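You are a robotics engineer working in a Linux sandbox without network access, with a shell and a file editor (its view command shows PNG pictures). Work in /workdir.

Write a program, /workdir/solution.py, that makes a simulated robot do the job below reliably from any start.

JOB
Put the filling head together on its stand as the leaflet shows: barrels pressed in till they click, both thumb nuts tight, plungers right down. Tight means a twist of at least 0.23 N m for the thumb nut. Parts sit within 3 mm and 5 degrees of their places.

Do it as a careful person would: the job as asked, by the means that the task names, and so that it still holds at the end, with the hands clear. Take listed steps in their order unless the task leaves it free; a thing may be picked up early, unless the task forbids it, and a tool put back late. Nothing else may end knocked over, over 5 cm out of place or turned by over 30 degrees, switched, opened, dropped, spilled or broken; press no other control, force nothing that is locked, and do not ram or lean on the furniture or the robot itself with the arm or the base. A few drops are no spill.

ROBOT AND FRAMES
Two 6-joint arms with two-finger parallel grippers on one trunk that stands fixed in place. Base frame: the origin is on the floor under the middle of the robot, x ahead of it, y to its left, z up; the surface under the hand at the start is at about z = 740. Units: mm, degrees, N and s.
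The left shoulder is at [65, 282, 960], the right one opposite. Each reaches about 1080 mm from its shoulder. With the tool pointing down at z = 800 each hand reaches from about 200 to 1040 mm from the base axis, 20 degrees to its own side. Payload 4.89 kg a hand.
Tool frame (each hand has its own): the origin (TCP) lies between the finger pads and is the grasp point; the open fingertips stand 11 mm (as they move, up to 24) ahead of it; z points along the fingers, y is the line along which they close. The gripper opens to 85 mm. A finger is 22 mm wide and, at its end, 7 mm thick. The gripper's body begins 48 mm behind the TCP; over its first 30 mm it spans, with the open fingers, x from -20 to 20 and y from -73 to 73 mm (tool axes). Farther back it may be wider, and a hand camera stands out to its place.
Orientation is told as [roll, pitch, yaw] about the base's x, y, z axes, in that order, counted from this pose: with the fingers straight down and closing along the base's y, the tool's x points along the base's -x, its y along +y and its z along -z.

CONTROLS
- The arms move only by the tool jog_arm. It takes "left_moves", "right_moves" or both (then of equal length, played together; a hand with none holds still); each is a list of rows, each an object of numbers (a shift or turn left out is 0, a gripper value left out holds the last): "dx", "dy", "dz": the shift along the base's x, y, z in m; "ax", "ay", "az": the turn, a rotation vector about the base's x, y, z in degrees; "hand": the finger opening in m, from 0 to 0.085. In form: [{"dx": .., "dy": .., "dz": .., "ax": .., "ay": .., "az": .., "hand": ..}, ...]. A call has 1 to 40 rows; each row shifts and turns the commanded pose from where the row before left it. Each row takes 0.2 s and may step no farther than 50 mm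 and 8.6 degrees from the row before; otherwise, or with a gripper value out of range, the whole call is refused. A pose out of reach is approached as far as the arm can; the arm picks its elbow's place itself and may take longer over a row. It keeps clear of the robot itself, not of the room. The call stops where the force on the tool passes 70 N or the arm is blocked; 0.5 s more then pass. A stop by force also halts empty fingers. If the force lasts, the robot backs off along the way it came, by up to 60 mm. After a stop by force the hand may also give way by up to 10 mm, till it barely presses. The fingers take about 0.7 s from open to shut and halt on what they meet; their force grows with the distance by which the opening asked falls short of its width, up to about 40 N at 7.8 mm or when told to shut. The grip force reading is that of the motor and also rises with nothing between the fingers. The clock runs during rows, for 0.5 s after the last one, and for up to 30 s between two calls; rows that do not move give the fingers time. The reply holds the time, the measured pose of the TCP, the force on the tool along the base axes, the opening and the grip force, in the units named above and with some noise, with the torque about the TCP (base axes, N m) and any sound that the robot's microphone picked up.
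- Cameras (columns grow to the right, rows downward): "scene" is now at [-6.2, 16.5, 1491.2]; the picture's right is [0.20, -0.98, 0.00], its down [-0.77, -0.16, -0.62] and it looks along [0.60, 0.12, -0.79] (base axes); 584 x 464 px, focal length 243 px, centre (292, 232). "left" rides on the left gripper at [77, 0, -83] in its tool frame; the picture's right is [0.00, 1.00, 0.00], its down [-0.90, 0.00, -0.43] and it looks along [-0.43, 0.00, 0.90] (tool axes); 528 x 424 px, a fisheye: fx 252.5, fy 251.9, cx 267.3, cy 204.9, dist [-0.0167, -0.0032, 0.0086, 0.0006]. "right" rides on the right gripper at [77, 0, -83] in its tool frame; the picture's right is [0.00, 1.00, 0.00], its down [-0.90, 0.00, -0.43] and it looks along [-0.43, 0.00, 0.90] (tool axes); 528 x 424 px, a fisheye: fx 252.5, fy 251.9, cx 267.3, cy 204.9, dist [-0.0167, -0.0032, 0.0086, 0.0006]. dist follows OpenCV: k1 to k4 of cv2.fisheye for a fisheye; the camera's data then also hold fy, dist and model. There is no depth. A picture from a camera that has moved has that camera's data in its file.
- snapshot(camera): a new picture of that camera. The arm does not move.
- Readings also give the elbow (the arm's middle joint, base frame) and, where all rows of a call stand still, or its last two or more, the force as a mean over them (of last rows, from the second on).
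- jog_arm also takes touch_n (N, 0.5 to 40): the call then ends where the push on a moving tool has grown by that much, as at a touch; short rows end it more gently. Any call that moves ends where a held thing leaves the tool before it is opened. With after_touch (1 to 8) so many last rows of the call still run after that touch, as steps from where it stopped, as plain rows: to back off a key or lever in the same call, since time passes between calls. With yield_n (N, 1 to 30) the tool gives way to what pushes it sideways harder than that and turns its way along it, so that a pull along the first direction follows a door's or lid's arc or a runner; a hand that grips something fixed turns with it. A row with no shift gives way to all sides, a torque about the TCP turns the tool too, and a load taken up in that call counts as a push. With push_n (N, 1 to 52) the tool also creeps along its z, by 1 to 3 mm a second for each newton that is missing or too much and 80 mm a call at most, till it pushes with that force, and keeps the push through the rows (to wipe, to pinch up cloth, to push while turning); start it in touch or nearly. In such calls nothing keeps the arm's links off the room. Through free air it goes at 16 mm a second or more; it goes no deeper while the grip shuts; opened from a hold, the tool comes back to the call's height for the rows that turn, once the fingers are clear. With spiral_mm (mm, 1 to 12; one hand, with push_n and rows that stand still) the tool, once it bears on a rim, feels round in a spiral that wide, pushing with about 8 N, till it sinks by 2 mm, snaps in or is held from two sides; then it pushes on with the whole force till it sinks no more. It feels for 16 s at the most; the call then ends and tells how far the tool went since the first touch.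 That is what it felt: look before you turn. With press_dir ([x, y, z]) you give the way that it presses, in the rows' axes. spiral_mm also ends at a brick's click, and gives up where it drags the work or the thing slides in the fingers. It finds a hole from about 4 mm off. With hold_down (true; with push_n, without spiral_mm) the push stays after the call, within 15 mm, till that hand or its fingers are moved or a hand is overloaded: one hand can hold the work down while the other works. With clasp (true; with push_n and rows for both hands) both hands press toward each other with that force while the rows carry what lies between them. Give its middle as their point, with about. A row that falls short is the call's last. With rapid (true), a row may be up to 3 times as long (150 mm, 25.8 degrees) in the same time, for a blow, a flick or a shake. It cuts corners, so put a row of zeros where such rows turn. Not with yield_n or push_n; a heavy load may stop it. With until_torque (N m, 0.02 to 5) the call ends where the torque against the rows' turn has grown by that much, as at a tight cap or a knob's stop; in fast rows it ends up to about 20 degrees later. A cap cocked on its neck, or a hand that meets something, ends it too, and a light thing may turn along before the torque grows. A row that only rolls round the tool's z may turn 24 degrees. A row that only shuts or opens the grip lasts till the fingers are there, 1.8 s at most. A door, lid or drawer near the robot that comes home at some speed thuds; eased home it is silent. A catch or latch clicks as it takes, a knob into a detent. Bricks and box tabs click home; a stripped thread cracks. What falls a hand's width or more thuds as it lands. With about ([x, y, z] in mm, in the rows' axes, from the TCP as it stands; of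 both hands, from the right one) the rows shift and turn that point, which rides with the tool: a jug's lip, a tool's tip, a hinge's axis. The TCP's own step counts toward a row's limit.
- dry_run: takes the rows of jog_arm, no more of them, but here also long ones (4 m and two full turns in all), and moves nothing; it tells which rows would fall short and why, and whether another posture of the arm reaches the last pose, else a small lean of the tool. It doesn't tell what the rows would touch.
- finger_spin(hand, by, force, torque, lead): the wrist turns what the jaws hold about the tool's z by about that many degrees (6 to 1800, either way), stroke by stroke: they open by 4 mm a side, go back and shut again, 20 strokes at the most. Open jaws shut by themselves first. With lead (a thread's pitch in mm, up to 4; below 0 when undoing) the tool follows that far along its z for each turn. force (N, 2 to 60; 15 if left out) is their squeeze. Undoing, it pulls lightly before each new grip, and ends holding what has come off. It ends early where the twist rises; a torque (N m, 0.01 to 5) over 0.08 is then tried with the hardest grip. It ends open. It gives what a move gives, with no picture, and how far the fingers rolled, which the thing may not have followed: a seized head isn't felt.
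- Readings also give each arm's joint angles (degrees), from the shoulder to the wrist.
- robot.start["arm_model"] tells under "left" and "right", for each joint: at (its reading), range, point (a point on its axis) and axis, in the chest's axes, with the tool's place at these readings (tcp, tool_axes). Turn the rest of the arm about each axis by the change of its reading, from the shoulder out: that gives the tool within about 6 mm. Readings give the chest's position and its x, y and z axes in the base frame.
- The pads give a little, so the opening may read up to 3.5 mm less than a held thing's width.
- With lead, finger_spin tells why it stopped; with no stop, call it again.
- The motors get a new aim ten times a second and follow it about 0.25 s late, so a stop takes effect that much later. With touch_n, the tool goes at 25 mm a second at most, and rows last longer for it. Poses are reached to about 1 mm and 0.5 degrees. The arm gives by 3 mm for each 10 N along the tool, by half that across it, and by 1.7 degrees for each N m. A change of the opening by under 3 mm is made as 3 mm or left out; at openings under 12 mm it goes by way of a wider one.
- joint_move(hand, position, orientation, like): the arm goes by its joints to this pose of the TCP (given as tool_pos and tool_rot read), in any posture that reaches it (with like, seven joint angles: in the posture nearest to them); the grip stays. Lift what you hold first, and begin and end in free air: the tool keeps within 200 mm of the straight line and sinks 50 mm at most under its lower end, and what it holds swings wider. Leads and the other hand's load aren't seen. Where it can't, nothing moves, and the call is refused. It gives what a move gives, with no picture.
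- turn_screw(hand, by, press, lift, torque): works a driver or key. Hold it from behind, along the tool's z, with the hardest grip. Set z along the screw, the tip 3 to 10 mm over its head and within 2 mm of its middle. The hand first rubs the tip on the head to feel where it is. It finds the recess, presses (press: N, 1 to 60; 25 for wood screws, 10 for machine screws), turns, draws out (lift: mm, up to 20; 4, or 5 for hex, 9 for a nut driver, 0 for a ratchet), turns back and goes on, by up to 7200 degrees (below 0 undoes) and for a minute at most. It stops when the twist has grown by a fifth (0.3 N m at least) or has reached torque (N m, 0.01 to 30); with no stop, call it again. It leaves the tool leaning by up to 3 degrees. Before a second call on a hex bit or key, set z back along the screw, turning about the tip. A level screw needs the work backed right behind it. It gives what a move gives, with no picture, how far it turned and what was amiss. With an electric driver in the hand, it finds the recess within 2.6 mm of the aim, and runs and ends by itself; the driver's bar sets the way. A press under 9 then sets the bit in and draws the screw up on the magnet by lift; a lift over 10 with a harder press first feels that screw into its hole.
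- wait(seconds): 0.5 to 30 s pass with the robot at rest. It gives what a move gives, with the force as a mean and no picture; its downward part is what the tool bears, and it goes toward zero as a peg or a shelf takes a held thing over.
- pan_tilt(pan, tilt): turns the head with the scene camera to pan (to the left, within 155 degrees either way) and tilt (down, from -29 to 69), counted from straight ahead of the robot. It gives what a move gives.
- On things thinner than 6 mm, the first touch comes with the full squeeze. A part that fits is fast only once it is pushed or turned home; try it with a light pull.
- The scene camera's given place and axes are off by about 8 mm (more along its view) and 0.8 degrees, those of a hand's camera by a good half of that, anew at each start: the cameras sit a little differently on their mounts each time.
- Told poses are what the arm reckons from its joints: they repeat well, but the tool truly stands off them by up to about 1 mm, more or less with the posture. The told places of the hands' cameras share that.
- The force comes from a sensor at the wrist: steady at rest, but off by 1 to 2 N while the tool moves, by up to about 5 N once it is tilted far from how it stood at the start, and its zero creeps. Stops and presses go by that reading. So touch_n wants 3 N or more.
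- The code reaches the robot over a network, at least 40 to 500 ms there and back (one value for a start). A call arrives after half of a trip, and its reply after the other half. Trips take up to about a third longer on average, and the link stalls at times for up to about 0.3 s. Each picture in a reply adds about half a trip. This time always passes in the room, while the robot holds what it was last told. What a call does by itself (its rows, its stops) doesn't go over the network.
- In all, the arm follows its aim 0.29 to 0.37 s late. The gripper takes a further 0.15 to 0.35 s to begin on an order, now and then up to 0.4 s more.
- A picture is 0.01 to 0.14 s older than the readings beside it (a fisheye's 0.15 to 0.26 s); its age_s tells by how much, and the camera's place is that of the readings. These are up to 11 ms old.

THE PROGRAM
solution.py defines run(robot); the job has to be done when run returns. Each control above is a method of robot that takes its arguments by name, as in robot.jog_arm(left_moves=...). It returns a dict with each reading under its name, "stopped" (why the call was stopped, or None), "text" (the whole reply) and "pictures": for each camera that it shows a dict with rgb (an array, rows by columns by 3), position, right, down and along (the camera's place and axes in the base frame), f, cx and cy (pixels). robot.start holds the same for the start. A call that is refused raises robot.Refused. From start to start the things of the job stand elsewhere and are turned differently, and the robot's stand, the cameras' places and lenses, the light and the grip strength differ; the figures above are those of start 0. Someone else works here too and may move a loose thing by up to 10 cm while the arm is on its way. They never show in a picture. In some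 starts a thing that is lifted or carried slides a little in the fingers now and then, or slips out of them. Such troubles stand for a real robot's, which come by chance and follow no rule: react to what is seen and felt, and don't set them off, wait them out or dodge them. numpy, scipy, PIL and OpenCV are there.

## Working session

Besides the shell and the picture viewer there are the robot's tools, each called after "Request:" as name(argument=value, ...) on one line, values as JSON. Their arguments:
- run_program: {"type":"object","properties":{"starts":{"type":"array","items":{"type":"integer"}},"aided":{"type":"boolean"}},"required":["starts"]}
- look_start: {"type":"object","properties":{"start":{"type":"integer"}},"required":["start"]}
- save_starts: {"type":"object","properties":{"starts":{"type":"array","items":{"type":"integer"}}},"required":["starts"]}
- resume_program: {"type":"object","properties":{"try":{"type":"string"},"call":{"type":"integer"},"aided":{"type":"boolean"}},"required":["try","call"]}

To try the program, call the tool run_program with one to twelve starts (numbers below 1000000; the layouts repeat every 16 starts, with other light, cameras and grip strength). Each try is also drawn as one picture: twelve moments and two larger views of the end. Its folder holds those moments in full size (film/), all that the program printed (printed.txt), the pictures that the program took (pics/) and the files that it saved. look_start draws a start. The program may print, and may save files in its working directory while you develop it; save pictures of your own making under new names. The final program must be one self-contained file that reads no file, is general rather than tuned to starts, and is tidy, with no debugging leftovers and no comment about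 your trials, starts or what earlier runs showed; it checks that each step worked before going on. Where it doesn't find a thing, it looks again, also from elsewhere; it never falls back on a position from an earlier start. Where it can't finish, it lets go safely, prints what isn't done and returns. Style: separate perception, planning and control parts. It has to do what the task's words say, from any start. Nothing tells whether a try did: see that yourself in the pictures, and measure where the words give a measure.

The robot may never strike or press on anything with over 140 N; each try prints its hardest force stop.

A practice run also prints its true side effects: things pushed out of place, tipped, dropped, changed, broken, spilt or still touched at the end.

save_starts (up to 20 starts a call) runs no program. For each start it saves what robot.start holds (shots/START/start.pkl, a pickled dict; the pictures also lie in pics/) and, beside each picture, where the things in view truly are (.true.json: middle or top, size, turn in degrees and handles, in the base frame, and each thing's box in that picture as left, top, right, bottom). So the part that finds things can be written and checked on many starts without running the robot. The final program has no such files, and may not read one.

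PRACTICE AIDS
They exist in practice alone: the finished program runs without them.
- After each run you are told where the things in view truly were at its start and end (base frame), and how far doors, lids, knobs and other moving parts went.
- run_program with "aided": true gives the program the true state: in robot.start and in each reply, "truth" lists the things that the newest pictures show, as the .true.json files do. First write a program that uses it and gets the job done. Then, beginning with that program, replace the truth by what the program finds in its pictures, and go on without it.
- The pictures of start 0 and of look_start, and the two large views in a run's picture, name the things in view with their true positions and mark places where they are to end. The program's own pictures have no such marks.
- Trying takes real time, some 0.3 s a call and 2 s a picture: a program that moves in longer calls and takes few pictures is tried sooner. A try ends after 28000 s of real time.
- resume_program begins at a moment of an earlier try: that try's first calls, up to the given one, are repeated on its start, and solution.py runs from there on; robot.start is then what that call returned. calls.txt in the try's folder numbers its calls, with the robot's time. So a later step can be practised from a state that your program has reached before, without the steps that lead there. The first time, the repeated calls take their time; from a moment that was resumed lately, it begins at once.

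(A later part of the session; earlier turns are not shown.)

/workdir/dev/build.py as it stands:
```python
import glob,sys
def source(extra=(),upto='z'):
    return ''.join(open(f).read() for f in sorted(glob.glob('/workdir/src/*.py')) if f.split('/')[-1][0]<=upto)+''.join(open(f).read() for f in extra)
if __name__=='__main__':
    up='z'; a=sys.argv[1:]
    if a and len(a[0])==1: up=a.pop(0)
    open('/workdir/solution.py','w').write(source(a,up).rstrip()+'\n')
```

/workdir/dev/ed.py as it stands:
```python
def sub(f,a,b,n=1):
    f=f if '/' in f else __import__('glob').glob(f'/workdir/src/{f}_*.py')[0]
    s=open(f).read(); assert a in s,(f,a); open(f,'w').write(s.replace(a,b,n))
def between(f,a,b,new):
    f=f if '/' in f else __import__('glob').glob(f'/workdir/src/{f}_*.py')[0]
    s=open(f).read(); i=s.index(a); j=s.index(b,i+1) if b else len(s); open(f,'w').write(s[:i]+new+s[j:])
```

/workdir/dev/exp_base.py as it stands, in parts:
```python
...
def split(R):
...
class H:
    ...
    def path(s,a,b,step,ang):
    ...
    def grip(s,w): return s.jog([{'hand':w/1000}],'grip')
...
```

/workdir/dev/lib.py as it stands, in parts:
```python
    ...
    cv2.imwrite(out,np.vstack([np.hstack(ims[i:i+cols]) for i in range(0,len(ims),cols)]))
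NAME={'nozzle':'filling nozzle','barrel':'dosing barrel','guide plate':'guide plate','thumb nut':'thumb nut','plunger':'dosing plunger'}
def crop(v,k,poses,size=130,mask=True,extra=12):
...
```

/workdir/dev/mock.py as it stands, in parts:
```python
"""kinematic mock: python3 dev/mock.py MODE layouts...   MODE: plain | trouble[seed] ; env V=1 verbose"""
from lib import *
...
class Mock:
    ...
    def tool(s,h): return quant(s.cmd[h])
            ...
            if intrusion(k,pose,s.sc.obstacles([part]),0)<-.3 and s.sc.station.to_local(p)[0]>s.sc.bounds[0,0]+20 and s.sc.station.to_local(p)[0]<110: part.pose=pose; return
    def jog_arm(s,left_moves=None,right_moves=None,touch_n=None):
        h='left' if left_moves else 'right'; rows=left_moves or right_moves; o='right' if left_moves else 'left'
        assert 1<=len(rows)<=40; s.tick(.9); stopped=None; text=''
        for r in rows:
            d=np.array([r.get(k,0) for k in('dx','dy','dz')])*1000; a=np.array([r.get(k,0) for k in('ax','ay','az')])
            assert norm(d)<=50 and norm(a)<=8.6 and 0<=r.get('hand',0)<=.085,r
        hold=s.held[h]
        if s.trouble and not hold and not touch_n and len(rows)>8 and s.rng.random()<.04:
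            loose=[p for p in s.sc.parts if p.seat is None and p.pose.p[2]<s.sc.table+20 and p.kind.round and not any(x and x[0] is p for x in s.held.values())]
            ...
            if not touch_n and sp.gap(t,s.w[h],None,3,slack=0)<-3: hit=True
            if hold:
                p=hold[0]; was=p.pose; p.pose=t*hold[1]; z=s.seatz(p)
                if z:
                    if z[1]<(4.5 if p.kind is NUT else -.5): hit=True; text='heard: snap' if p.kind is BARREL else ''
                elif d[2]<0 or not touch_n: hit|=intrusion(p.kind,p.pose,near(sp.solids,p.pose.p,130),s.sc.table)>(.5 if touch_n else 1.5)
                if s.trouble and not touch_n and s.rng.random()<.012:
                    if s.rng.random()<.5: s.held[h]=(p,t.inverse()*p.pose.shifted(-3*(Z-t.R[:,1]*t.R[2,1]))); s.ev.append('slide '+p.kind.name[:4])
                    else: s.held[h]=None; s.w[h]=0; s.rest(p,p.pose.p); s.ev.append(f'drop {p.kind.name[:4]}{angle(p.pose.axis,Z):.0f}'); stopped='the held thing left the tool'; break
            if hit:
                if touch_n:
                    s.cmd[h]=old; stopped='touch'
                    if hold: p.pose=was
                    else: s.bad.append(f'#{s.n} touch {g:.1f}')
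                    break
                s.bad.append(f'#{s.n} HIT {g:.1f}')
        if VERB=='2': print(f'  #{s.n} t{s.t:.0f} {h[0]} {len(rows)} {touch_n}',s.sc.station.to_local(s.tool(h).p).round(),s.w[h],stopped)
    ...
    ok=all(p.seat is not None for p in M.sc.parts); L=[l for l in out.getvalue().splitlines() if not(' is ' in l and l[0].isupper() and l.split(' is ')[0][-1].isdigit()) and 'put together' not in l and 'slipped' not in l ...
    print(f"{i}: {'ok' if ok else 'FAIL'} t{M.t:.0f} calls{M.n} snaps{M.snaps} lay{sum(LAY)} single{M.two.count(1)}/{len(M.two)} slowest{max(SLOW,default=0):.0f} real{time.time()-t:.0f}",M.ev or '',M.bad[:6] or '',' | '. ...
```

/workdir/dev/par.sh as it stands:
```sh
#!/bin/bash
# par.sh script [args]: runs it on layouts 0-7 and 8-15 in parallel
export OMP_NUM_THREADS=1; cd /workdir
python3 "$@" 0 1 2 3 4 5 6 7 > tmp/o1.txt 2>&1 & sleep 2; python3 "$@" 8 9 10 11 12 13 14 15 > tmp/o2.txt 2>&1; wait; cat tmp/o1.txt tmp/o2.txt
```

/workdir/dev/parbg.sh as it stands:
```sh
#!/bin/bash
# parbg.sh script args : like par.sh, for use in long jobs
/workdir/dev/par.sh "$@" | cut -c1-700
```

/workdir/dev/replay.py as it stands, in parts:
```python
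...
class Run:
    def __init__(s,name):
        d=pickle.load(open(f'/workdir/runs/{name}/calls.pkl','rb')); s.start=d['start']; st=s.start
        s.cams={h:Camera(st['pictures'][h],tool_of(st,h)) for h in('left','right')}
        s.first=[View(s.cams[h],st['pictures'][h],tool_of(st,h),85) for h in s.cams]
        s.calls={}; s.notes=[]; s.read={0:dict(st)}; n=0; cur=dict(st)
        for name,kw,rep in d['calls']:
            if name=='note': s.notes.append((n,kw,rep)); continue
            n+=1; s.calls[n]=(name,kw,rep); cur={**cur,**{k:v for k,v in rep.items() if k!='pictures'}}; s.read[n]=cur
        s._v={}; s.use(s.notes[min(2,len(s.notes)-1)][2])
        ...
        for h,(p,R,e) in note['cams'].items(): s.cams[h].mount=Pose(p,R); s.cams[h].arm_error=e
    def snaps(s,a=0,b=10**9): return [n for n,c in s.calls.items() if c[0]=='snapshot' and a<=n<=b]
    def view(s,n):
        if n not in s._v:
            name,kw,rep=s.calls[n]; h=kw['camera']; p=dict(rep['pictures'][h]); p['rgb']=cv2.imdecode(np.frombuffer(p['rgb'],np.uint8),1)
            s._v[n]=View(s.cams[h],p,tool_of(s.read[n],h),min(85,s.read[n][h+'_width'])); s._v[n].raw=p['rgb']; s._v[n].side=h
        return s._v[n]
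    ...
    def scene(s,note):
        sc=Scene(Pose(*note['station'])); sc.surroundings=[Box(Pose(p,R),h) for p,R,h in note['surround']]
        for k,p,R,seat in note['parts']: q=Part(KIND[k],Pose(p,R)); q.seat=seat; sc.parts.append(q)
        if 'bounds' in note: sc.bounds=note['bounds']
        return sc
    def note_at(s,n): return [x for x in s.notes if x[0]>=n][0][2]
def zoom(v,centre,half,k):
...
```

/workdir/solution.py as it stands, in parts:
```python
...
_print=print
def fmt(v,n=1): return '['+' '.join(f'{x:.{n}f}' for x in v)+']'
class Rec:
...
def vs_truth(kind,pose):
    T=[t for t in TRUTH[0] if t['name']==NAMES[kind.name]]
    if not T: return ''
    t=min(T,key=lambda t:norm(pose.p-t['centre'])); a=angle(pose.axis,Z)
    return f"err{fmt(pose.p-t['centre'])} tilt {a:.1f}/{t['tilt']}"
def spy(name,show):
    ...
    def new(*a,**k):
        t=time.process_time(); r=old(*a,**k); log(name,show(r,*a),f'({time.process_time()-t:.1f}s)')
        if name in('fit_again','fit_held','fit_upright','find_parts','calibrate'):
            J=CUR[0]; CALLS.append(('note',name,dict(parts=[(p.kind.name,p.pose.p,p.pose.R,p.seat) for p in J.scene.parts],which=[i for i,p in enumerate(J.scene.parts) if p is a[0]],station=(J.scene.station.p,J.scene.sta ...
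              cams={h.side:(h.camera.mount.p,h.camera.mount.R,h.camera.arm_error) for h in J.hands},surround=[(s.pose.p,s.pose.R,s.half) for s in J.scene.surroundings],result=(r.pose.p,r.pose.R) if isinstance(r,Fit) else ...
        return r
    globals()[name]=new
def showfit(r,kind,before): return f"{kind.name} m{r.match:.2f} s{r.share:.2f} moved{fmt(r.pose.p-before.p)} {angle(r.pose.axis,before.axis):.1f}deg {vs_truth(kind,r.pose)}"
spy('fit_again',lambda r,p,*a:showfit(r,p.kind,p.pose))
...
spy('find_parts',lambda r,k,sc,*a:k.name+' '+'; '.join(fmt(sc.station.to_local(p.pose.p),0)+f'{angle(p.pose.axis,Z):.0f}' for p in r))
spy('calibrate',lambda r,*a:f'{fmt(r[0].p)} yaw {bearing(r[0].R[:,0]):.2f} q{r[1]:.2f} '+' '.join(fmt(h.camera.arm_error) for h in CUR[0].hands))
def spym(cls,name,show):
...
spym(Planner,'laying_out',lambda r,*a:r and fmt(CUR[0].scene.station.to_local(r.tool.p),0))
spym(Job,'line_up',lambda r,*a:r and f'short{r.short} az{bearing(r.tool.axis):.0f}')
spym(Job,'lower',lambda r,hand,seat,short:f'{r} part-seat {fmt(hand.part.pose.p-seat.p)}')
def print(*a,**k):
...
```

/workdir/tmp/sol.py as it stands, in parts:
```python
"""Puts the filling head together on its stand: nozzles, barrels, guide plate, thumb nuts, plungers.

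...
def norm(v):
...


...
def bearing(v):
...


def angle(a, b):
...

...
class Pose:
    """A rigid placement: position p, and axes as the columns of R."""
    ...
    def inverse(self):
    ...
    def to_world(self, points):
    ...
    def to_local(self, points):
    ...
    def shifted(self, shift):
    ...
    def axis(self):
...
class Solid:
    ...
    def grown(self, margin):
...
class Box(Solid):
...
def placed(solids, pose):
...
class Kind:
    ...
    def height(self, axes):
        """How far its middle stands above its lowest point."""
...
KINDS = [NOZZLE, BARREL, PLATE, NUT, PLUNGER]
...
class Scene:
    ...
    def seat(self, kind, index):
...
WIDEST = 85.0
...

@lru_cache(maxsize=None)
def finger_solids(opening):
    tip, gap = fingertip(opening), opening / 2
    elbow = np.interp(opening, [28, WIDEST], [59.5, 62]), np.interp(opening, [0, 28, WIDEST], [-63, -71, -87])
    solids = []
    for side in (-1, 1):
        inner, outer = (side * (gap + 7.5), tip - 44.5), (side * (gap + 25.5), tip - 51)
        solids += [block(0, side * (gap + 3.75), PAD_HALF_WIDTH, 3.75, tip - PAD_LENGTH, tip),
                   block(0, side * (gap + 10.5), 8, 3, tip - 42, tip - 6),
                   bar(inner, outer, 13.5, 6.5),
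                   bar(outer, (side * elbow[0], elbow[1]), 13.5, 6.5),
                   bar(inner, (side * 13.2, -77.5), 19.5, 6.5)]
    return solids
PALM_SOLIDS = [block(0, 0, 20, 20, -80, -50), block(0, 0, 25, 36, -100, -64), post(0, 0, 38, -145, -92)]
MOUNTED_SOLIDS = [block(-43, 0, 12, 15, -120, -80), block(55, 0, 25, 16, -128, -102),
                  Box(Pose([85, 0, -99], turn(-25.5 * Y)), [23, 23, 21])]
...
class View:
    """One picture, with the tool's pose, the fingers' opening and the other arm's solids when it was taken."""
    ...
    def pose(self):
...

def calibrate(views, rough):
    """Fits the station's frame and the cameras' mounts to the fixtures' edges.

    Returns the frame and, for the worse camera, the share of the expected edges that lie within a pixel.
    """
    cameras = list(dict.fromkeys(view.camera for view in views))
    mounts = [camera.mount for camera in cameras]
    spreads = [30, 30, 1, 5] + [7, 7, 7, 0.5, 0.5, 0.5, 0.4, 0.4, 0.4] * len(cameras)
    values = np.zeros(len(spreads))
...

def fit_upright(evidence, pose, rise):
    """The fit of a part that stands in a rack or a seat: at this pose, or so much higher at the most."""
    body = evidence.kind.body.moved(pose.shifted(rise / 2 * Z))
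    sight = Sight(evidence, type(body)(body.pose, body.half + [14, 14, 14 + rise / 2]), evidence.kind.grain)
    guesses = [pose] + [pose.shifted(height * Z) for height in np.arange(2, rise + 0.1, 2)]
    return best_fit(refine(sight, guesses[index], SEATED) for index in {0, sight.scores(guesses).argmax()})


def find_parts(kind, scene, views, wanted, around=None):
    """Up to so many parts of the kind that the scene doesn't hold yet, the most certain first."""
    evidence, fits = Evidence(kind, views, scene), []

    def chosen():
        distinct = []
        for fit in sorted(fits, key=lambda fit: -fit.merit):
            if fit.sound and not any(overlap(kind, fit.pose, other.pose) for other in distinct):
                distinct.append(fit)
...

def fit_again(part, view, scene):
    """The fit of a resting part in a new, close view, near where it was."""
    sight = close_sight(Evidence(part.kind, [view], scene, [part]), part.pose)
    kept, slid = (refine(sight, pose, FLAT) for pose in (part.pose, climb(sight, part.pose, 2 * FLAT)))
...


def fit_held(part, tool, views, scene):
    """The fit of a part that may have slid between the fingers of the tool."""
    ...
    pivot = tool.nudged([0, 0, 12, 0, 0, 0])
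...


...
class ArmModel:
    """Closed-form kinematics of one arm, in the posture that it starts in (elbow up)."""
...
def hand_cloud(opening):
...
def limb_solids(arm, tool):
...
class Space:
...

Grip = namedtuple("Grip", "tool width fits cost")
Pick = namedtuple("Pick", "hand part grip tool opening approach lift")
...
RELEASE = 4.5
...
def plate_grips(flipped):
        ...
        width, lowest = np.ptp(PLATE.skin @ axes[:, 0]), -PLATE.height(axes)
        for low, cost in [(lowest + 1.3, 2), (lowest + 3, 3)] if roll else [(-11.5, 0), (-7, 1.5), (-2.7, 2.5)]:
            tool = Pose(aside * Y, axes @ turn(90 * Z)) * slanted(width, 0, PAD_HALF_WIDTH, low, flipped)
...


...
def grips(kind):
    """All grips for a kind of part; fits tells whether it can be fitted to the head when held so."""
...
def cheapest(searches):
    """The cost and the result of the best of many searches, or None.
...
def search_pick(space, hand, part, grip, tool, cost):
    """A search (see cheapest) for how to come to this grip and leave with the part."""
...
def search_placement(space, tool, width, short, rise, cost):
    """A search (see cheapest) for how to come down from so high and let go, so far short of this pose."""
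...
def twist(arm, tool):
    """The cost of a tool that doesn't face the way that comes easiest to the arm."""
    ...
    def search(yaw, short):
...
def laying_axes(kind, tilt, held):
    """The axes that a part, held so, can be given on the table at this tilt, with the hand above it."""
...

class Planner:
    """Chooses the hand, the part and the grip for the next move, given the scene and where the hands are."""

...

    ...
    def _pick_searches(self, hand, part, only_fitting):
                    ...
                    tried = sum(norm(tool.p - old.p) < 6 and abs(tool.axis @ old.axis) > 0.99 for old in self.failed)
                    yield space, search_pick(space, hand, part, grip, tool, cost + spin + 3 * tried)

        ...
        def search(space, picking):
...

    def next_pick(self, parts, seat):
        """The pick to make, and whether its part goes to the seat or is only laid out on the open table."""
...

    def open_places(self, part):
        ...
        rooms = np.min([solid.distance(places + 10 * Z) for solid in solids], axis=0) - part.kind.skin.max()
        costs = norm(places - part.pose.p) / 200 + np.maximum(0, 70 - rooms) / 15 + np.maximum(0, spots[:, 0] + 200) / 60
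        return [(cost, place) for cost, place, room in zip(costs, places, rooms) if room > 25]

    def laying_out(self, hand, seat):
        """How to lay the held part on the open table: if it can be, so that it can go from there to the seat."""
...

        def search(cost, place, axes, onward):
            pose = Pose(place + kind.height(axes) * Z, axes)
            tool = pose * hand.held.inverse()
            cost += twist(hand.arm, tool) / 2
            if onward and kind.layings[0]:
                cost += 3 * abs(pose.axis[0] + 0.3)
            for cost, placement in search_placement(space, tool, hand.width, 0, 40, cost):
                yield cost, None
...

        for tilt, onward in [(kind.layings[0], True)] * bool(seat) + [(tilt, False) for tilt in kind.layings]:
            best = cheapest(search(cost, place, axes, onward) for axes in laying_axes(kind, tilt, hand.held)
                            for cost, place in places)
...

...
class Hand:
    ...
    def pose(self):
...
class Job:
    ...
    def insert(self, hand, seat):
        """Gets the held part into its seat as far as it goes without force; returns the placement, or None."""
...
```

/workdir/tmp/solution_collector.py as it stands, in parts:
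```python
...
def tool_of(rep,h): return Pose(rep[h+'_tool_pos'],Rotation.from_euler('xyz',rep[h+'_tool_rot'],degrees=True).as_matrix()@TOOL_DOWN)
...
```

```bash
cd /workdir && cat > dev/rec.py <<'E'


# ---- development recorder (not part of the final program)
import pickle, time, traceback
LOG=open('log.txt','w'); CALLS=[]; TRUTH=[[]]; CUR=[None]; T0=time.time(); LIMIT=dict(clock=1700,real=3600,trouble=14); TROUBLE=[0]
def log(*a): _print(*a,file=LOG,flush=True)
_print=print
class Abort(BaseException): pass
def fmt(v,n=1): return '['+' '.join(f'{x:.{n}f}' for x in v)+']'
class Rec:
    def __init__(s,r): s._r=r; s.start=r.start; s.Refused=r.Refused; s.n=0; s.clock=0
    def __getattr__(s,name):
        def f(**kw):
            if s.clock>LIMIT['clock'] or time.time()-T0>LIMIT['real'] or TROUBLE[0]>LIMIT['trouble']: raise Abort('watchdog')
            s.n+=1; t=time.time(); rep=getattr(s._r,name)(**kw); small=dict(rep); t=time.time()-t
            if rep.get('pictures'): small['pictures']={k:{**p,'rgb':cv2.imencode('.png',np.asarray(p['rgb']))[1].tobytes()} for k,p in rep['pictures'].items()}
            CALLS.append((name,kw,small))
            if name=='snapshot': TRUTH[0]=rep.get('truth') or TRUTH[0]; log(f'  #{s.n} r{t:.0f} snap',kw['camera']); return rep
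            s.clock=rep['clock']; h=kw.get('hand') or ('left' if 'left_moves' in kw else 'right'); rows=kw.get(h+'_moves',[])
            opt=' '.join(f'{k}={v}' for k,v in kw.items() if not k.endswith('_moves'))
            extra=[l for l in rep['text'].split('\n') if not l.startswith(('left','right','chest','head','clock','stopped'))]
            stop=(rep['stopped'] or '').replace('the force on the tool changed by as much as was asked','TOUCH').split('; the commanded')[0]
            log(f"  #{s.n} r{t:.0f} t{rep['clock']:.0f} {h[0]} {name[:3]} {len(rows)} {opt} {fmt(rep[h+'_tool_pos'])} F{fmt(rep[h+'_ft_force'],0)} w{rep[h+'_width']}",stop[:200],extra or '')
            return rep
        return f
NAMES={'nozzle':'filling nozzle','barrel':'dosing barrel','guide plate':'guide plate','thumb nut':'thumb nut','plunger':'dosing plunger'}
def vs_truth(kind,pose):
    T=[t for t in TRUTH[0] if t['name']==NAMES[kind.name]]; a=angle(pose.axis,Z)
    if not T: return f'tilt {a:.1f}'
    t=min(T,key=lambda t:norm(pose.p-t['centre']))
    return f"err{fmt(pose.p-t['centre'])} tilt {a:.1f}/{t['tilt']}"
def note(name,part,result):
    J=CUR[0]; sc=J.scene
    CALLS.append(('note',name,dict(parts=[(p.kind.name,p.pose.p,p.pose.R,p.seat) for p in sc.parts],which=[i for i,p in enumerate(sc.parts) if p is part],station=(sc.station.p,sc.station.R),bounds=sc.bounds,
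        cams={h.side:(h.camera.mount.p,h.camera.mount.R,h.camera.arm_error) for h in J.hands},surround=[(s.pose.p,s.pose.R,s.half) for s in sc.surroundings],
        clutter=[(s.pose.p,s.pose.R,s.half) for s in sc.clutter],result=(result.pose.p,result.pose.R) if isinstance(result,Fit) else None)))
DEPTH=[0]
def spy(name,show):
    old=globals()[name]
    def new(*a,**k):
        t=time.process_time(); DEPTH[0]+=1
        try: r=old(*a,**k)
        finally: DEPTH[0]-=1
        if not DEPTH[0]: log(name,show(r,*a),f'({time.process_time()-t:.1f}s)'); note(name,a[0],r)
        return r
    globals()[name]=new
def showfit(r,kind,before): return f"{kind.name} m{r.match:.2f} s{r.share:.2f} moved{fmt(r.pose.p-before.p)} {angle(r.pose.axis,before.axis):.1f}deg {vs_truth(kind,r.pose)}"
spy('fit_again',lambda r,p,*a:showfit(r,p.kind,p.pose))
spy('fit_held',lambda r,p,t,v,*a:f'{len(v)}v '+showfit(r,p.kind,p.pose))
spy('fit_upright',lambda r,e,pose,rise:f'{len(e.layers)}v '+showfit(r,e.kind,pose))
spy('find_parts',lambda r,k,sc,v,*a:f'{len(v)}v {k.name} '+'; '.join(fmt(sc.station.to_local(p.pose.p),0)+f'{angle(p.pose.axis,Z):.0f}' for p in r))
spy('calibrate',lambda r,*a:f'{fmt(r[0].p)} yaw {bearing(r[0].R[:,0]):.2f} q{r[1]:.2f} '+' '.join(fmt(h.camera.arm_error) for h in CUR[0].hands))
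def spym(cls,name,show):
    old=getattr(cls,name)
    def new(s,*a,**k):
        t=time.process_time(); r=old(s,*a,**k); log(name,show(r,*a),f'({time.process_time()-t:.1f}s)'); return r
    setattr(cls,name,new)
spym(Planner,'next_pick',lambda r,*a:r and f"=== {r[0].part.kind.name} {r[0].hand.side} direct={r[1]} at{fmt(CUR[0].scene.station.to_local(r[0].part.pose.p),0)} slant{angle(r[0].grip.tool.axis,-Z):.0f} w{r[0].grip.width:.0f} c{r[0].grip.cost:.1f} open{r[0].opening:.0f} lean{angle(r[0].tool.axis,-Z):.0f} camz{r[0].grip.tool.R[2,0]:.1f} lift{len(r[0].lift)}")
spym(Planner,'laying_out',lambda r,*a:r and fmt(CUR[0].scene.station.to_local(r.tool.p),0))
spym(Job,'line_up',lambda r,*a:r and f'short{r.short} az{bearing(r.tool.axis):.0f}')
spym(Job,'lower',lambda r,hand,seat,*a:f'{r} part-seat {fmt(hand.part.pose.p-seat.p)}')
def print(*a,**k):
    _print(*a,**k); text=' '.join(map(str,a)); log('!!!',text)
    TROUBLE[0]+=not (' is ' in text and text.split(' is ')[0][-1].isdigit())
_run=run; _init=Job.__init__
def __init(s,r): CUR[0]=s; _init(s,r)
Job.__init__=__init
def run(robot):
    try: _run(Rec(robot))
    except BaseException: print(traceback.format_exc()[-1200:])
    finally:
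        log('real',round(time.time()-T0),'cpu',round(time.process_time()))
        pickle.dump(dict(start=robot.start,calls=CALLS),open('calls.pkl','wb'))
E
PYTHONPATH=dev python3 - <<'E'
from ed import *
sub('dev/replay.py',"s._v[n]=View(s.cams[h],p,tool_of(s.read[n],h),min(85,s.read[n][h+'_width']));","o='left' if h=='right' else 'right'; t=tool_of(s.read[n],o).shifted(s.cams[o].arm_error); other=placed([x.grown(.8) for x in finger_solids(round(min(85,s.read[n][o+'_width'])))+PALM_SOLIDS+MOUNTED_SOLIDS],t)+limb_solids(ArmModel(s.start['arm_model'][o],s.start['chest position']),t)\n            s._v[n]=View(s.cams[h],p,tool_of(s.read[n],h),min(85,s.read[n][h+'_width']),other);")
sub('dev/replay.py',"        return sc\n","        sc.clutter=[Box(Pose(p,R),h) for p,R,h in note.get('clutter',[])]\n        return sc\n")
E
sleep 240; cat /tmp/bash_jobs.1000/25d2c79b556f/stdout; cut -c1-600 tmp/o1.txt tmp/o2.txt
```

```text
0: ok t1786 calls534 snaps190 lay14 single0/12 slowest3 real100 ['move nozz', 'move barr', 'slide nozz', 'slide nozz', 'slide nozz', 'move thum', 'move thum', 'move thum', 'slide thum', 'move thum', 'move thum', 'drop thum180', 'move thum', 'drop plun88']  
1: ok t1130 calls288 snaps94 lay3 single0/12 slowest3 real56 ['move nozz', 'slide nozz', 'drop nozz72', 'drop nozz180', 'move barr', 'slide guid', 'slide thum']  
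2: FAIL t974 calls340 snaps143 lay3 single0/6 slowest4 real86 ['move nozz', 'slide barr', 'drop barr90', 'drop guid90', 'move thum']  No guide plate can be gripped as it lies; looking again. | No guide plate can be gripped as it lies; looking again. | No guide plate can be gripped as it lies; looking again. | No guide plate can be gripped as it lies; looking again. | No guide plate can be gripped as it lies; looking again. | No guide plate can be gripped as it lies; looking again. | No guide plate can be gripped as it lies; looking again. | No guide plate can be gripped as it lies; looking again. | No guide plate can be gripped as it lies; looking again. | No guide plate can be gripped as it
3: ok t1118 calls292 snaps97 lay4 single0/12 slowest3 real60 ['slide barr', 'drop thum90', 'drop thum0']  No barrel can be gripped as it lies; looking again.
4: ok t1740 calls510 snaps178 lay12 single0/12 slowest4 real110 ['drop nozz72', 'move thum', 'drop thum90', 'move thum', 'move thum', 'move thum', 'move thum', 'move thum', 'drop plun88', 'slide plun']  
5: FAIL t996 calls379 snaps159 lay2 single0/6 slowest4 real73 ['slide nozz', 'slide nozz', 'drop nozz72', 'drop nozz72', 'move nozz', 'slide nozz', 'drop nozz90', 'slide barr', 'drop barr0', 'drop guid0', 'move thum', 'move thum', 'move thum', 'move thum']  No guide plate can be gripped as it lies; looking again. | No guide plate can be gripped as it lies; looking again. | No guide plate can be gripped as it lies; looking again. | No guide plate can be gripped as it lies; looking again. | No guide plate can be gripped as it lies; looking again. | No guide plate can be gripped as it lies; looking again. | No guide plate can be gripped as it lies; looking again. | No guide plate can be gripped
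6: ok t1834 calls561 snaps214 lay8 single0/12 slowest2 real89 ['drop barr0', 'drop barr0', 'move thum', 'move thum', 'move thum', 'move thum', 'move thum', 'move thum', 'drop plun88', 'drop plun88', 'move plun', 'move plun', 'move plun']  No plunger can be gripped as it lies; looking again. | No plunger can be gripped as it lies; looking again. | No plunger can be gripped as it lies; looking again. | No plunger can be gripped as it lies; looking again. | No plunger can be gripped as it lies; looking again. | No plunger can be gripped as it lies; looking again. | No plunger can be gripped as it lies; looking again. | No plunger can be gripped as it lies; looking again.
7: FAIL t516 calls172 snaps57 lay3 single0/6 slowest2 real34 ['move nozz', 'slide barr', 'drop guid90'] ['#171 touch -2.6'] Mishap: there is no room to lay the guide plate down. | Mishap: there is no room to lay the guide plate down. | Mishap: there is no room to lay the guide plate down. | Mishap: there is no room to lay the guide plate down. | Mishap: there is no room to lay the guide plate down. | Mishap: there is no room to lay the guide plate down. | Mishap: there is no room to lay the guide plate down. | Mishap: there is no room to lay the guide plate down. | Mishap: there is no room to lay the guide plate down. | Mishap: there is no room to lay the guide plate down. | Mishap: there is
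8: ok t1419 calls413 snaps140 lay8 single0/12 slowest3 real67 ['move nozz', 'move barr', 'slide barr', 'drop barr0', 'drop thum180', 'drop thum90', 'slide thum', 'slide thum']  
9: ok t1102 calls278 snaps90 lay2 single0/12 slowest3 real64 ['move nozz', 'move nozz', 'drop barr0', 'drop plun88']  
10: ok t888 calls222 snaps74 lay0 single0/12 slowest2 real30 ['slide nozz']  
11: ok t1112 calls289 snaps94 lay3 single0/12 slowest3 real55 ['move nozz', 'move nozz', 'drop nozz180', 'drop nozz90', 'slide nozz', 'slide barr', 'slide plun']  
12: ok t1567 calls477 snaps184 lay7 single0/12 slowest3 real101 ['move nozz', 'move barr', 'drop nozz180', 'slide barr', 'drop barr0', 'move barr', 'move thum', 'drop thum180', 'move thum', 'slide plun']  No barrel can be gripped as it lies; looking again. | No barrel can be gripped as it lies; looking again. | No barrel can be gripped as it lies; looking again. | No barrel can be gripped as it lies; looking again. | No barrel can be gripped as it lies; looking again. | No barrel can be gripped as it lies; looking again. | No barrel can be gripped as it lies; looking again. | No barrel can be gripped as it lies; looking again. | No barrel can be gripped as it lies; looking again. | No barrel
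13: ok t1114 calls287 snaps92 lay4 single1/12 slowest3 real63 ['move nozz', 'move nozz', 'slide nozz', 'drop nozz90', 'drop plun88']  
14: ok t1040 calls264 snaps89 lay3 single0/12 slowest4 real55 ['move nozz', 'move thum', 'slide thum']  
15: ok t1439 calls406 snaps140 lay8 single0/12 slowest5 real75 ['move nozz', 'move nozz', 'move nozz', 'drop nozz72', 'slide nozz', 'slide barr', 'slide barr', 'slide barr', 'move thum', 'slide thum', 'move thum', 'move thum', 'drop plun88', 'slide plun']  
0: ok t1786 calls534 snaps190 lay14 single0/12 slowest3 real100 ['move nozz', 'move barr', 'slide nozz', 'slide nozz', 'slide nozz', 'move thum', 'move thum', 'move thum', 'slide thum', 'move thum', 'move thum', 'drop thum180', 'move thum', 'drop plun88']  
1: ok t1130 calls288 snaps94 lay3 single0/12 slowest3 real56 ['move nozz', 'slide nozz', 'drop nozz72', 'drop nozz180', 'move barr', 'slide guid', 'slide thum']  
2: FAIL t974 calls340 snaps143 lay3 single0/6 slowest4 real86 ['move nozz', 'slide barr', 'drop barr90', 'drop guid90', 'move thum']  No guide plate can be gripped as it lies; looking again. | No guide plate can be gripped as it lies; looking again. | No guide plate can be gripped as it lies; looking again. | No guide plate can be gripped as it lies; looking again. | No guide plate can be gripped as it lies; looking again. | No guide plate can be gripped as it lies; looking again. | No guide plate can be gripped as it lies; looking again. | No guide plate can be gripped as it lies; looking aga
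3: ok t1118 calls292 snaps97 lay4 single0/12 slowest3 real60 ['slide barr', 'drop thum90', 'drop thum0']  No barrel can be gripped as it lies; looking again.
4: ok t1740 calls510 snaps178 lay12 single0/12 slowest4 real110 ['drop nozz72', 'move thum', 'drop thum90', 'move thum', 'move thum', 'move thum', 'move thum', 'move thum', 'drop plun88', 'slide plun']  
5: FAIL t996 calls379 snaps159 lay2 single0/6 slowest4 real73 ['slide nozz', 'slide nozz', 'drop nozz72', 'drop nozz72', 'move nozz', 'slide nozz', 'drop nozz90', 'slide barr', 'drop barr0', 'drop guid0', 'move thum', 'move thum', 'move thum', 'move thum']  No guide plate can be gripped as it lies; looking again. | No guide plate can be gripped as it lies; looking again. | No guide plate can be gripped as it lies; looking again. | No guide plate can be gripped as it lies; looking again. | No guide plate can be gripped as it lies; looking again. | No guide plate can be gripped as it lies; looki
6: ok t1834 calls561 snaps214 lay8 single0/12 slowest2 real89 ['drop barr0', 'drop barr0', 'move thum', 'move thum', 'move thum', 'move thum', 'move thum', 'move thum', 'drop plun88', 'drop plun88', 'move plun', 'move plun', 'move plun']  No plunger can be gripped as it lies; looking again. | No plunger can be gripped as it lies; looking again. | No plunger can be gripped as it lies; looking again. | No plunger can be gripped as it lies; looking again. | No plunger can be gripped as it lies; looking again. | No plunger can be gripped as it lies; looking again. | No plunger can be gripped as it
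7: FAIL t516 calls172 snaps57 lay3 single0/6 slowest2 real34 ['move nozz', 'slide barr', 'drop guid90'] ['#171 touch -2.6'] Mishap: there is no room to lay the guide plate down. | Mishap: there is no room to lay the guide plate down. | Mishap: there is no room to lay the guide plate down. | Mishap: there is no room to lay the guide plate down. | Mishap: there is no room to lay the guide plate down. | Mishap: there is no room to lay the guide plate down. | Mishap: there is no room to lay the guide plate down. | Mishap: there is no room to lay the guide plate down. | Mishap: there is no room to 
8: ok t1419 calls413 snaps140 lay8 single0/12 slowest3 real67 ['move nozz', 'move barr', 'slide barr', 'drop barr0', 'drop thum180', 'drop thum90', 'slide thum', 'slide thum']  
9: ok t1102 calls278 snaps90 lay2 single0/12 slowest3 real64 ['move nozz', 'move nozz', 'drop barr0', 'drop plun88']  
10: ok t888 calls222 snaps74 lay0 single0/12 slowest2 real30 ['slide nozz']  
11: ok t1112 calls289 snaps94 lay3 single0/12 slowest3 real55 ['move nozz', 'move nozz', 'drop nozz180', 'drop nozz90', 'slide nozz', 'slide barr', 'slide plun']  
12: ok t1567 calls477 snaps184 lay7 single0/12 slowest3 real101 ['move nozz', 'move barr', 'drop nozz180', 'slide barr', 'drop barr0', 'move barr', 'move thum', 'drop thum180', 'move thum', 'slide plun']  No barrel can be gripped as it lies; looking again. | No barrel can be gripped as it lies; looking again. | No barrel can be gripped as it lies; looking again. | No barrel can be gripped as it lies; looking again. | No barrel can be gripped as it lies; looking again. | No barrel can be gripped as it lies; looking again. | No barrel can be gripped as it lies; looking again. | No barrel can be 
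13: ok t1114 calls287 snaps92 lay4 single1/12 slowest3 real63 ['move nozz', 'move nozz', 'slide nozz', 'drop nozz90', 'drop plun88']  
14: ok t1040 calls264 snaps89 lay3 single0/12 slowest4 real55 ['move nozz', 'move thum', 'slide thum']  
15: ok t1439 calls406 snaps140 lay8 single0/12 slowest5 real75 ['move nozz', 'move nozz', 'move nozz', 'drop nozz72', 'slide nozz', 'slide barr', 'slide barr', 'slide barr', 'move thum', 'slide thum', 'move thum', 'move thum', 'drop plun88', 'slide plun']  
```

```bash
cd /workdir && PYTHONPATH=dev python3 - <<'E'
from ed import *
sub('m','''Grip = namedtuple("Grip", "tool width fits cost")''','''Grip = namedtuple("Grip", "tool width fits cost")''')
sub('m','''        for low, cost in [(lowest + 1.3, 2), (lowest + 3, 3)] if roll else''','''        leaning = [(lowest + 1.3, 2), (lowest + 3, 3)] if abs(roll) < 60 else [(-3, 2), (4, 2)]
        for low, cost in leaning if roll else''')
sub('m','''class Planner:''','''@lru_cache(maxsize=None)
def laying_cost(kind, grip):
    """The cost of a grip for laying the part out: the later the first laying that it allows, the higher."""
    points = hand_cloud(round(min(grip.width + RELEASE, WIDEST))).points.reshape(-1, 3)
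    for rank, tilt in enumerate(kind.layings):
        for axes in laying_axes(kind, tilt, grip.tool.inverse())[::12]:
            if (Pose(kind.height(axes) * Z, axes) * grip.tool).to_world(points)[:, 2].min() > 0:
                return 6 * min(rank, 1)
    return 30


class Planner:''')
sub('m','''                    yield space, search_pick(space, hand, part, grip, tool, cost + spin + 3 * tried)''','''                    extra = spin + 3 * tried + (0 if only_fitting else laying_cost(part.kind, grip))
                    yield space, search_pick(space, hand, part, grip, tool, cost + extra)''')
sub('dev/mock.py',"' | '.join(L)[:900]","' | '.join(f'{L.count(l)}x {l}' for l in dict.fromkeys(L))[:900]")
E
python3 - <<'E'
import sys; sys.path.insert(0,'dev')
from lib import *
from collections import Counter
for k in KINDS: print(k.name,sorted(Counter((round(angle(g.tool.axis,-Z)) if k.round else abs(round(angle(g.tool.axis,-Z)))//18*18,laying_cost(k,g)) for g in grips(k)).items()))
E
export OMP_NUM_THREADS=1; (python3 dev/mock.py trouble1 0  > tmp/o1.txt &  python3 dev/mock.py trouble1 4 > tmp/o2.txt; wait); cut -c1-400 tmp/o1.txt tmp/o2.txt; python3 dev/build.py dev/rec.py
```

```text
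nozzle [((0, 6), 2), ((35, 0), 5), ((35, 6), 5), ((45, 0), 10), ((55, 0), 12), ((65, 0), 12), ((78, 0), 12), ((90, 0), 24), ((105, 0), 6), ((110, 0), 12), ((120, 0), 6), ((130, 0), 12)]
barrel [((0, 6), 2), ((35, 0), 11), ((35, 6), 11), ((45, 0), 22), ((55, 0), 22), ((65, 0), 24), ((78, 0), 24), ((90, 0), 42), ((110, 0), 24), ((130, 0), 24)]
guide plate [((0, 0), 10), ((0, 6), 60), ((0, 30), 40), ((18, 6), 80), ((18, 30), 40), ((36, 6), 80), ((36, 30), 40), ((54, 6), 80), ((54, 30), 40), ((72, 6), 120), ((90, 6), 40)]
thumb nut [((0, 0), 2), ((35, 0), 6), ((35, 6), 2), ((35, 30), 2), ((45, 0), 6), ((45, 6), 4), ((55, 0), 3), ((55, 6), 7), ((65, 0), 4), ((65, 6), 8), ((78, 6), 12), ((90, 6), 12), ((110, 6), 12), ((130, 6), 10)]
plunger [((0, 6), 2), ((35, 0), 3), ((35, 6), 3), ((45, 0), 6), ((55, 0), 6), ((65, 0), 8), ((78, 0), 8), ((90, 0), 8), ((110, 0), 8), ((130, 0), 4)]
0: ok t1596 calls481 snaps174 lay11 single0/12 slowest3 real77 ['move nozz', 'move barr', 'slide nozz', 'slide nozz', 'slide nozz', 'move thum', 'move thum', 'move thum', 'slide thum', 'move thum', 'move thum', 'drop thum180', 'move thum']  
4: ok t1362 calls383 snaps132 lay6 single0/12 slowest4 real77 ['drop nozz72', 'move thum', 'drop thum90', 'slide thum', 'drop thum0', 'move thum']  
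```

```bash
cd /workdir && PYTHONPATH=dev python3 - <<'E'
from ed import *
sub('m','''        def search(cost, place, axes, onward):''','''        def search(cost, place, axes, short, onward):''')
sub('m','search_placement(space, tool, hand.width, 0, 40, cost):','search_placement(space, tool, hand.width, short, 40, cost):')
sub('m','''        for tilt, onward in [(kind.layings[0], True)] * bool(seat) + [(tilt, False) for tilt in kind.layings]:
            best = cheapest(search(cost, place, axes, onward) for axes''','''        ways = [(kind.layings[0], 0, True)] * bool(seat) + [(tilt, short, False) for short in (0, 10) for tilt in kind.layings]
        for tilt, short, onward in ways:
            best = cheapest(search(cost, place, axes, short, onward) for axes''')
E
OMP_NUM_THREADS=1 V=1 python3 dev/mock.py trouble1 0 | grep -v '^[A-Z].* is ' | sed -n '8,40p' | cut -c1-150
```

```text
=== barrel left direct=True at[ 69. 278.  11.] tilt90 slant55 w22 cost0.3 open38 lean35 0.3s
=== barrel left direct=True at[ 37. 148.  14.] tilt95 slant65 w22 cost1.4 open38 lean30 0.3s
=== barrel left direct=True at[-10. 233.  14.] tilt85 slant55 w22 cost2.3 open38 lean31 1.3s
=== guide plate left direct=True at[-120.    0.   20.] tilt1 slant0 w36 cost0.0 open52 lean1 0.8s
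=== thumb nut right direct=True at[ -77. -231.    8.] tilt0 slant0 w28 cost0.0 open44 lean0 1.0s
The thumb nut isn't where it was; looking for it.
=== thumb nut left direct=True at[-205.  -25.    8.] tilt0 slant0 w28 cost0.0 open44 lean0 0.6s
The thumb nut isn't where it was; looking for it.
=== thumb nut right direct=False at[-248.   17.   14.] tilt90 slant78 w28 cost2.6 open44 lean12 0.2s
=== thumb nut left direct=False at[-239.   -1.   14.] tilt90 slant55 w28 cost1.0 open44 lean35 0.2s
The thumb nut isn't where it was; looking for it.
=== thumb nut left direct=False at[-257.  -31.   14.] tilt90 slant90 w28 cost3.3 open44 lean0 0.2s
=== thumb nut right direct=True at[-208. -291.    8.] tilt0 slant0 w28 cost0.0 open44 lean0 0.4s
=== thumb nut right direct=False at[-275.  -49.   14.] tilt90 slant55 w28 cost1.0 open44 lean35 0.1s
Mishap: the thumb nut slipped out of the right hand.
=== thumb nut right direct=False at[-268.  -58.   14.] tilt90 slant90 w28 cost3.3 open44 lean0 0.1s
=== thumb nut right direct=False at[-274.  -50.   14.] tilt90 slant90 w28 cost3.3 open44 lean0 0.1s
=== thumb nut right direct=False at[-275.  -50.   14.] tilt90 slant90 w28 cost3.7 open44 lean0 0.1s
=== thumb nut right direct=False at[-275.  -50.   14.] tilt90 slant110 w28 cost4.6 open44 lean20 0.2s
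=== thumb nut left direct=False at[-240.  -49.   14.] tilt90 slant55 w28 cost1.0 open44 lean35 0.1s
=== thumb nut right direct=True at[-240.  -50.    9.] tilt0 slant0 w28 cost0.0 open44 lean0 0.6s
=== plunger right direct=True at[  11. -260.   63.] tilt1 slant0 w22 cost0.0 open38 lean1 0.9s
=== plunger right direct=True at[  10. -215.   63.] tilt0 slant0 w22 cost0.0 open38 lean0 0.8s
=== plunger right direct=True at[  10. -171.   63.] tilt0 slant0 w22 cost0.0 open38 lean0 0.4s
0: ok t1588 calls481 snaps174 lay11 single0/12 slowest2 real66 ['move nozz', 'move barr', 'slide nozz', 'slide nozz', 'slide nozz', 'move thum', 'move
```

```bash
cd /workdir && PYTHONPATH=dev python3 - <<'E'
from ed import *
sub('m','''            cost += twist(hand.arm, tool) / 2
            if onward and kind.layings[0]:
                cost += 3 * abs(pose.axis[0] + 0.3)
''','''            cost += twist(hand.arm, tool) / 2 + 3 * abs(pose.axis[0] + 0.3)
''')
sub('m','return 6 * min(rank, 1)','return 10 * min(rank, 1)')
sub('m','''        costs = norm(places - part.pose.p) / 200 + np.maximum(0, 70 - rooms) / 15 + np.maximum(0, spots[:, 0] + 200) / 60
''','''        costs = (norm(places - part.pose.p) / 200 + np.maximum(0, 70 - rooms) / 15
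                 + np.maximum(0, spots[:, 0] + 200) / 60 + np.maximum(0, 400 - places[:, 0]) / 40)
''')
E
OMP_NUM_THREADS=1 V=1 python3 dev/mock.py trouble1 0 | grep -v '^[A-Z].* is ' | sed -n '12,40p' | cut -c1-150; python3 dev/build.py dev/rec.py; (nohup dev/parbg.sh dev/mock.py trouble2 > tmp/mock2.txt 2>&1 &)
```

```text
=== thumb nut right direct=True at[ -77. -231.    8.] tilt0 slant0 w28 cost0.0 open44 lean0 1.0s
The thumb nut isn't where it was; looking for it.
=== thumb nut left direct=True at[-205.  -25.    8.] tilt0 slant0 w28 cost0.0 open44 lean0 0.8s
The thumb nut isn't where it was; looking for it.
=== thumb nut right direct=False at[-248.   17.   14.] tilt90 slant78 w28 cost2.6 open44 lean12 0.2s
=== thumb nut right direct=False at[-240.   -1.   14.] tilt90 slant55 w28 cost1.0 open44 lean35 0.1s
The thumb nut isn't where it was; looking for it.
=== thumb nut right direct=False at[-163.  -58.   14.] tilt90 slant65 w28 cost1.7 open34 lean25 0.2s
=== thumb nut left direct=False at[-206. -150.   14.] tilt90 slant55 w28 cost1.0 open44 lean35 0.2s
=== thumb nut right direct=True at[-206. -150.    9.] tilt0 slant0 w28 cost0.0 open44 lean0 0.6s
Mishap: the thumb nut slipped out of the right hand.
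=== thumb nut right direct=True at[ -75. -161.    8.] tilt0 slant0 w28 cost0.0 open44 lean0 0.3s
=== thumb nut left direct=False at[-185. -341.   14.] tilt90 slant65 w28 cost1.6 open44 lean25 0.1s
=== thumb nut right direct=True at[-205. -350.    8.] tilt0 slant0 w28 cost0.0 open44 lean0 0.3s
=== plunger right direct=True at[  11. -259.   63.] tilt1 slant0 w22 cost0.0 open38 lean1 1.1s
=== plunger right direct=True at[  10. -215.   63.] tilt0 slant0 w22 cost0.0 open38 lean0 0.9s
=== plunger right direct=True at[  10. -171.   63.] tilt0 slant0 w22 cost0.0 open38 lean0 0.4s
0: ok t1370 calls394 snaps140 lay7 single0/12 slowest2 real59 ['move nozz', 'move barr', 'slide nozz', 'slide nozz', 'slide nozz', 'move thum', 'move 
```

Request:
run_program(starts=[19,20,24], aided=true)

```text
start 19: the program ran to its end; ended at 1270 s after 346 calls; force stops 0; side effects: none; picture: runs/012_start19/film.png
truly, at the start (base frame, mm): filling nozzle middle [578.0, 280.0, 750.0], turned 157.0 degrees; dosing plunger middle [634.0, -156.0, 803.0], turned -90.0 degrees; filling nozzle middle [413.0, 159.0, 754.0], turned -99.0 degrees; dosing plunger middle [634.0, -200.0, 803.0], turned -90.0 degrees; filling nozzle middle [534.0, -19.0, 750.0], turned -136.0 degrees; dosing plunger middle [634.0, -244.0, 803.0], turned -90.0 degrees; guide plate middle [504.0, 15.0, 760.0], turned -90.0 degrees; dosing barrel middle [777.0, 271.0, 751.0], turned 119.0 degrees; dosing barrel middle [675.0, 164.0, 753.0], turned -63.0 degrees; dosing barrel middle [730.0, 134.0, 751.0], turned -3.0 degrees; thumb nut middle [589.0, -193.0, 748.0], turned 6.0 degrees; thumb nut middle [499.0, -343.0, 748.0], turned -131.0 degrees; battery cell middle [629.0, -398.0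, 778.0], turned -90.0 degrees; cell cover middle [539.0, -420.0, 748.0], turned -90.0 degrees; battery cell middle [629.0, -442.0, 778.0], turned -90.0 degrees; leaflet middle [868.0, -5.0, 873.0], turned -87.0 degrees
truly, at the end (base frame, mm): filling nozzle middle [624.0, -27.0, 801.0], turned -18.0 degrees; dosing plunger middle [623.0, 57.0, 875.0], turned 46.0 degrees; filling nozzle middle [624.0, 15.0, 801.0], turned 170.0 degrees; dosing plunger middle [624.0, -27.0, 875.0], turned 30.0 degrees; filling nozzle middle [624.0, 57.0, 801.0], turned 31.0 degrees; dosing plunger middle [623.0, 15.0, 875.0], turned 16.0 degrees; guide plate middle [623.0, 15.0, 884.0], turned 90.0 degrees; dosing barrel middle [624.0, 15.0, 858.0], turned 160.0 degrees; dosing barrel middle [624.0, -27.0, 858.0], turned 166.0 degrees; dosing barrel middle [624.0, 57.0, 858.0], turned -179.0 degrees; thumb nut middle [624.0, 109.0, 896.0], turned -178.0 degrees; thumb nut middle [624.0, -79.0, 896.0], turned -57.0 degrees; cell cover middle [539.0, -420.0, 748.0], turned -90.0 degrees; vaporiser body middle [569.0, -590.0, 778.0], turned -90.0 degrees; battery cell middle [629.0, -442.0, 778.0], turned -90.0 degrees; battery cell middle [629.0, -398.0, 778.0], turned -90.0 degrees
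Nozzle 1 is set into the shelf.
Nozzle 2 is set into the shelf.
The nozzle met a rim; lifting it again.
The nozzle met a rim; lifting it again.
Nozzle 3 is set into the shelf.
Barrel 1 is pressed in till it clicked.
The barrel met a rim; lifting it again.
Barrel 2 is pressed in till it clicked.
Barrel 3 is pressed in till it clicked.
Guide plate 1 is pressed down to its stop.
The thumb nut met a rim; lifting it again.
Thumb nut 1 is tightened to 0.4 N m.
Thumb nut 2 is tightened to 0.4 N m.
Plunger 1 is pressed down to its stop.
Plunger 2 is pressed down to its stop.
Plunger 3 is pressed down to its stop.
The filling head is put together.

start 20: the program ran to its end; ended at 1082 s after 274 calls; force stops 0; side effects: none; picture: runs/012_start20/film.png
truly, at the start (base frame, mm): filling nozzle middle [417.0, 245.0, 754.0], turned -8.0 degrees; dosing plunger middle [684.0, -206.0, 803.0], turned -90.0 degrees; filling nozzle middle [787.0, 72.0, 754.0], turned 85.0 degrees; dosing plunger middle [684.0, -250.0, 803.0], turned -90.0 degrees; filling nozzle middle [768.0, -161.0, 754.0], turned 68.0 degrees; dosing plunger middle [684.0, -294.0, 803.0], turned -90.0 degrees; guide plate middle [554.0, -35.0, 760.0], turned -90.0 degrees; dosing barrel middle [851.0, 177.0, 751.0], turned -45.0 degrees; dosing barrel middle [684.0, 180.0, 784.0], turned -90.0 degrees; dosing barrel middle [777.0, 126.0, 751.0], turned 78.0 degrees; thumb nut middle [611.0, -131.0, 748.0], turned 168.0 degrees; thumb nut middle [611.0, -245.0, 748.0], turned -116.0 degrees; battery cell middle [679.0, -448.0, 778.0], turned -90.0 degrees; cell cover middle [589.0, -470.0, 748.0], turned -90.0 degrees; battery cell middle [679.0, -492.0, 778.0], turned -90.0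 degrees; leaflet middle [918.0, -130.0, 873.0], turned -89.0 degrees
truly, at the end (base frame, mm): filling nozzle middle [674.0, -35.0, 801.0], turned -164.0 degrees; dosing plunger middle [673.0, 7.0, 875.0], turned 45.0 degrees; filling nozzle middle [674.0, 7.0, 801.0], turned -132.0 degrees; dosing plunger middle [673.0, -77.0, 875.0], turned -150.0 degrees; filling nozzle middle [674.0, -77.0, 801.0], turned 103.0 degrees; dosing plunger middle [673.0, -35.0, 875.0], turned 15.0 degrees; guide plate middle [674.0, -34.0, 884.0], turned -90.0 degrees; dosing barrel middle [674.0, -77.0, 858.0], turned -161.0 degrees; dosing barrel middle [674.0, -35.0, 858.0], turned -14.0 degrees; dosing barrel middle [674.0, 7.0, 858.0], turned -166.0 degrees; thumb nut middle [674.0, 59.0, 896.0], turned 58.0 degrees; thumb nut middle [674.0, -129.0, 896.0], turned -159.0 degrees; cell cover middle [589.0, -470.0, 748.0], turned -90.0 degrees
The nozzle met a rim; lifting it again.
Nozzle 1 is set into the shelf.
Nozzle 2 is set into the shelf.
Nozzle 3 is set into the shelf.
Barrel 1 is pressed in till it clicked.
Barrel 2 is pressed in till it clicked.
Barrel 3 is pressed in till it clicked.
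Guide plate 1 is pressed down to its stop.
Thumb nut 1 is tightened to 0.4 N m.
The thumb nut isn't where it was; looking for it.
The thumb nut met a rim; lifting it again.
Thumb nut 2 is tightened to 0.4 N m.
Plunger 1 is pressed down to its stop.
Plunger 2 is pressed down to its stop.
Plunger 3 is pressed down to its stop.
The filling head is put together.

start 24: the program ran to its end; ended at 1141 s after 265 calls; force stops 0; side effects: none; picture: runs/012_start24/film.png
truly, at the start (base frame, mm): filling nozzle middle [427.0, -25.0, 754.0], turned -127.0 degrees; dosing plunger middle [634.0, -206.0, 803.0], turned -90.0 degrees; filling nozzle middle [524.0, 305.0, 754.0], turned -143.0 degrees; dosing plunger middle [634.0, -250.0, 803.0], turned -90.0 degrees; filling nozzle middle [371.0, 131.0, 754.0], turned 176.0 degrees; dosing plunger middle [634.0, -294.0, 803.0], turned -90.0 degrees; guide plate middle [504.0, -35.0, 760.0], turned -90.0 degrees; dosing barrel middle [806.0, 261.0, 751.0], turned 20.0 degrees; dosing barrel middle [715.0, 154.0, 751.0], turned 146.0 degrees; dosing barrel middle [572.0, 168.0, 751.0], turned 3.0 degrees; thumb nut middle [435.0, -173.0, 748.0], turned -145.0 degrees; thumb nut middle [515.0, -240.0, 748.0], turned -134.0 degrees; battery cell middle [629.0, -448.0, 778.0], turned -90.0 degrees; battery cell middle [629.0, -492.0, 778.0], turned -90.0 degrees; cell cover middle [539.0, -470.0, 748.0], turned -90.0 degrees; leaflet middle [849.0, -62.0, 873.0], turned -83.0 degrees
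truly, at the end (base frame, mm): filling nozzle middle [624.0, 7.0, 801.0], turned -105.0 degrees; dosing plunger middle [623.0, 7.0, 875.0], turned 45.0 degrees; filling nozzle middle [624.0, -77.0, 801.0], turned 123.0 degrees; dosing plunger middle [624.0, -77.0, 875.0], turned 29.0 degrees; filling nozzle middle [624.0, -35.0, 801.0], turned 164.0 degrees; dosing plunger middle [623.0, -35.0, 875.0], turned 15.0 degrees; guide plate middle [624.0, -34.0, 884.0], turned -90.0 degrees; dosing barrel middle [624.0, -35.0, 858.0], turned 163.0 degrees; dosing barrel middle [624.0, -77.0, 858.0], turned 111.0 degrees; dosing barrel middle [624.0, 7.0, 858.0], turned -1.0 degrees; thumb nut middle [624.0, -129.0, 896.0], turned -67.0 degrees; thumb nut middle [624.0, 59.0, 896.0], turned -57.0 degrees; cell cover middle [539.0, -470.0, 748.0], turned -90.0 degrees; battery cell middle [629.0, -492.0, 778.0], turned -90.0 degrees; battery cell middle [629.0, -448.0, 778.0], turned -90.0 degrees; vaporiser body middle [569.0, -640.0, 778.0], turned -90.0 degrees
Nozzle 1 is set into the shelf.
The nozzle met a rim; lifting it again.
Nozzle 2 is set into the shelf.
The nozzle met a rim; lifting it again.
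Nozzle 3 is set into the shelf.
Barrel 1 is pressed in till it clicked.
Barrel 2 is pressed in till it clicked.
Barrel 3 is pressed in till it clicked.
Guide plate 1 is pressed down to its stop.
Thumb nut 1 is tightened to 0.4 N m.
Thumb nut 2 is tightened to 0.4 N m.
Plunger 1 is pressed down to its stop.
Plunger 2 is pressed down to its stop.
Plunger 3 is pressed down to its stop.
The filling head is put together.
```

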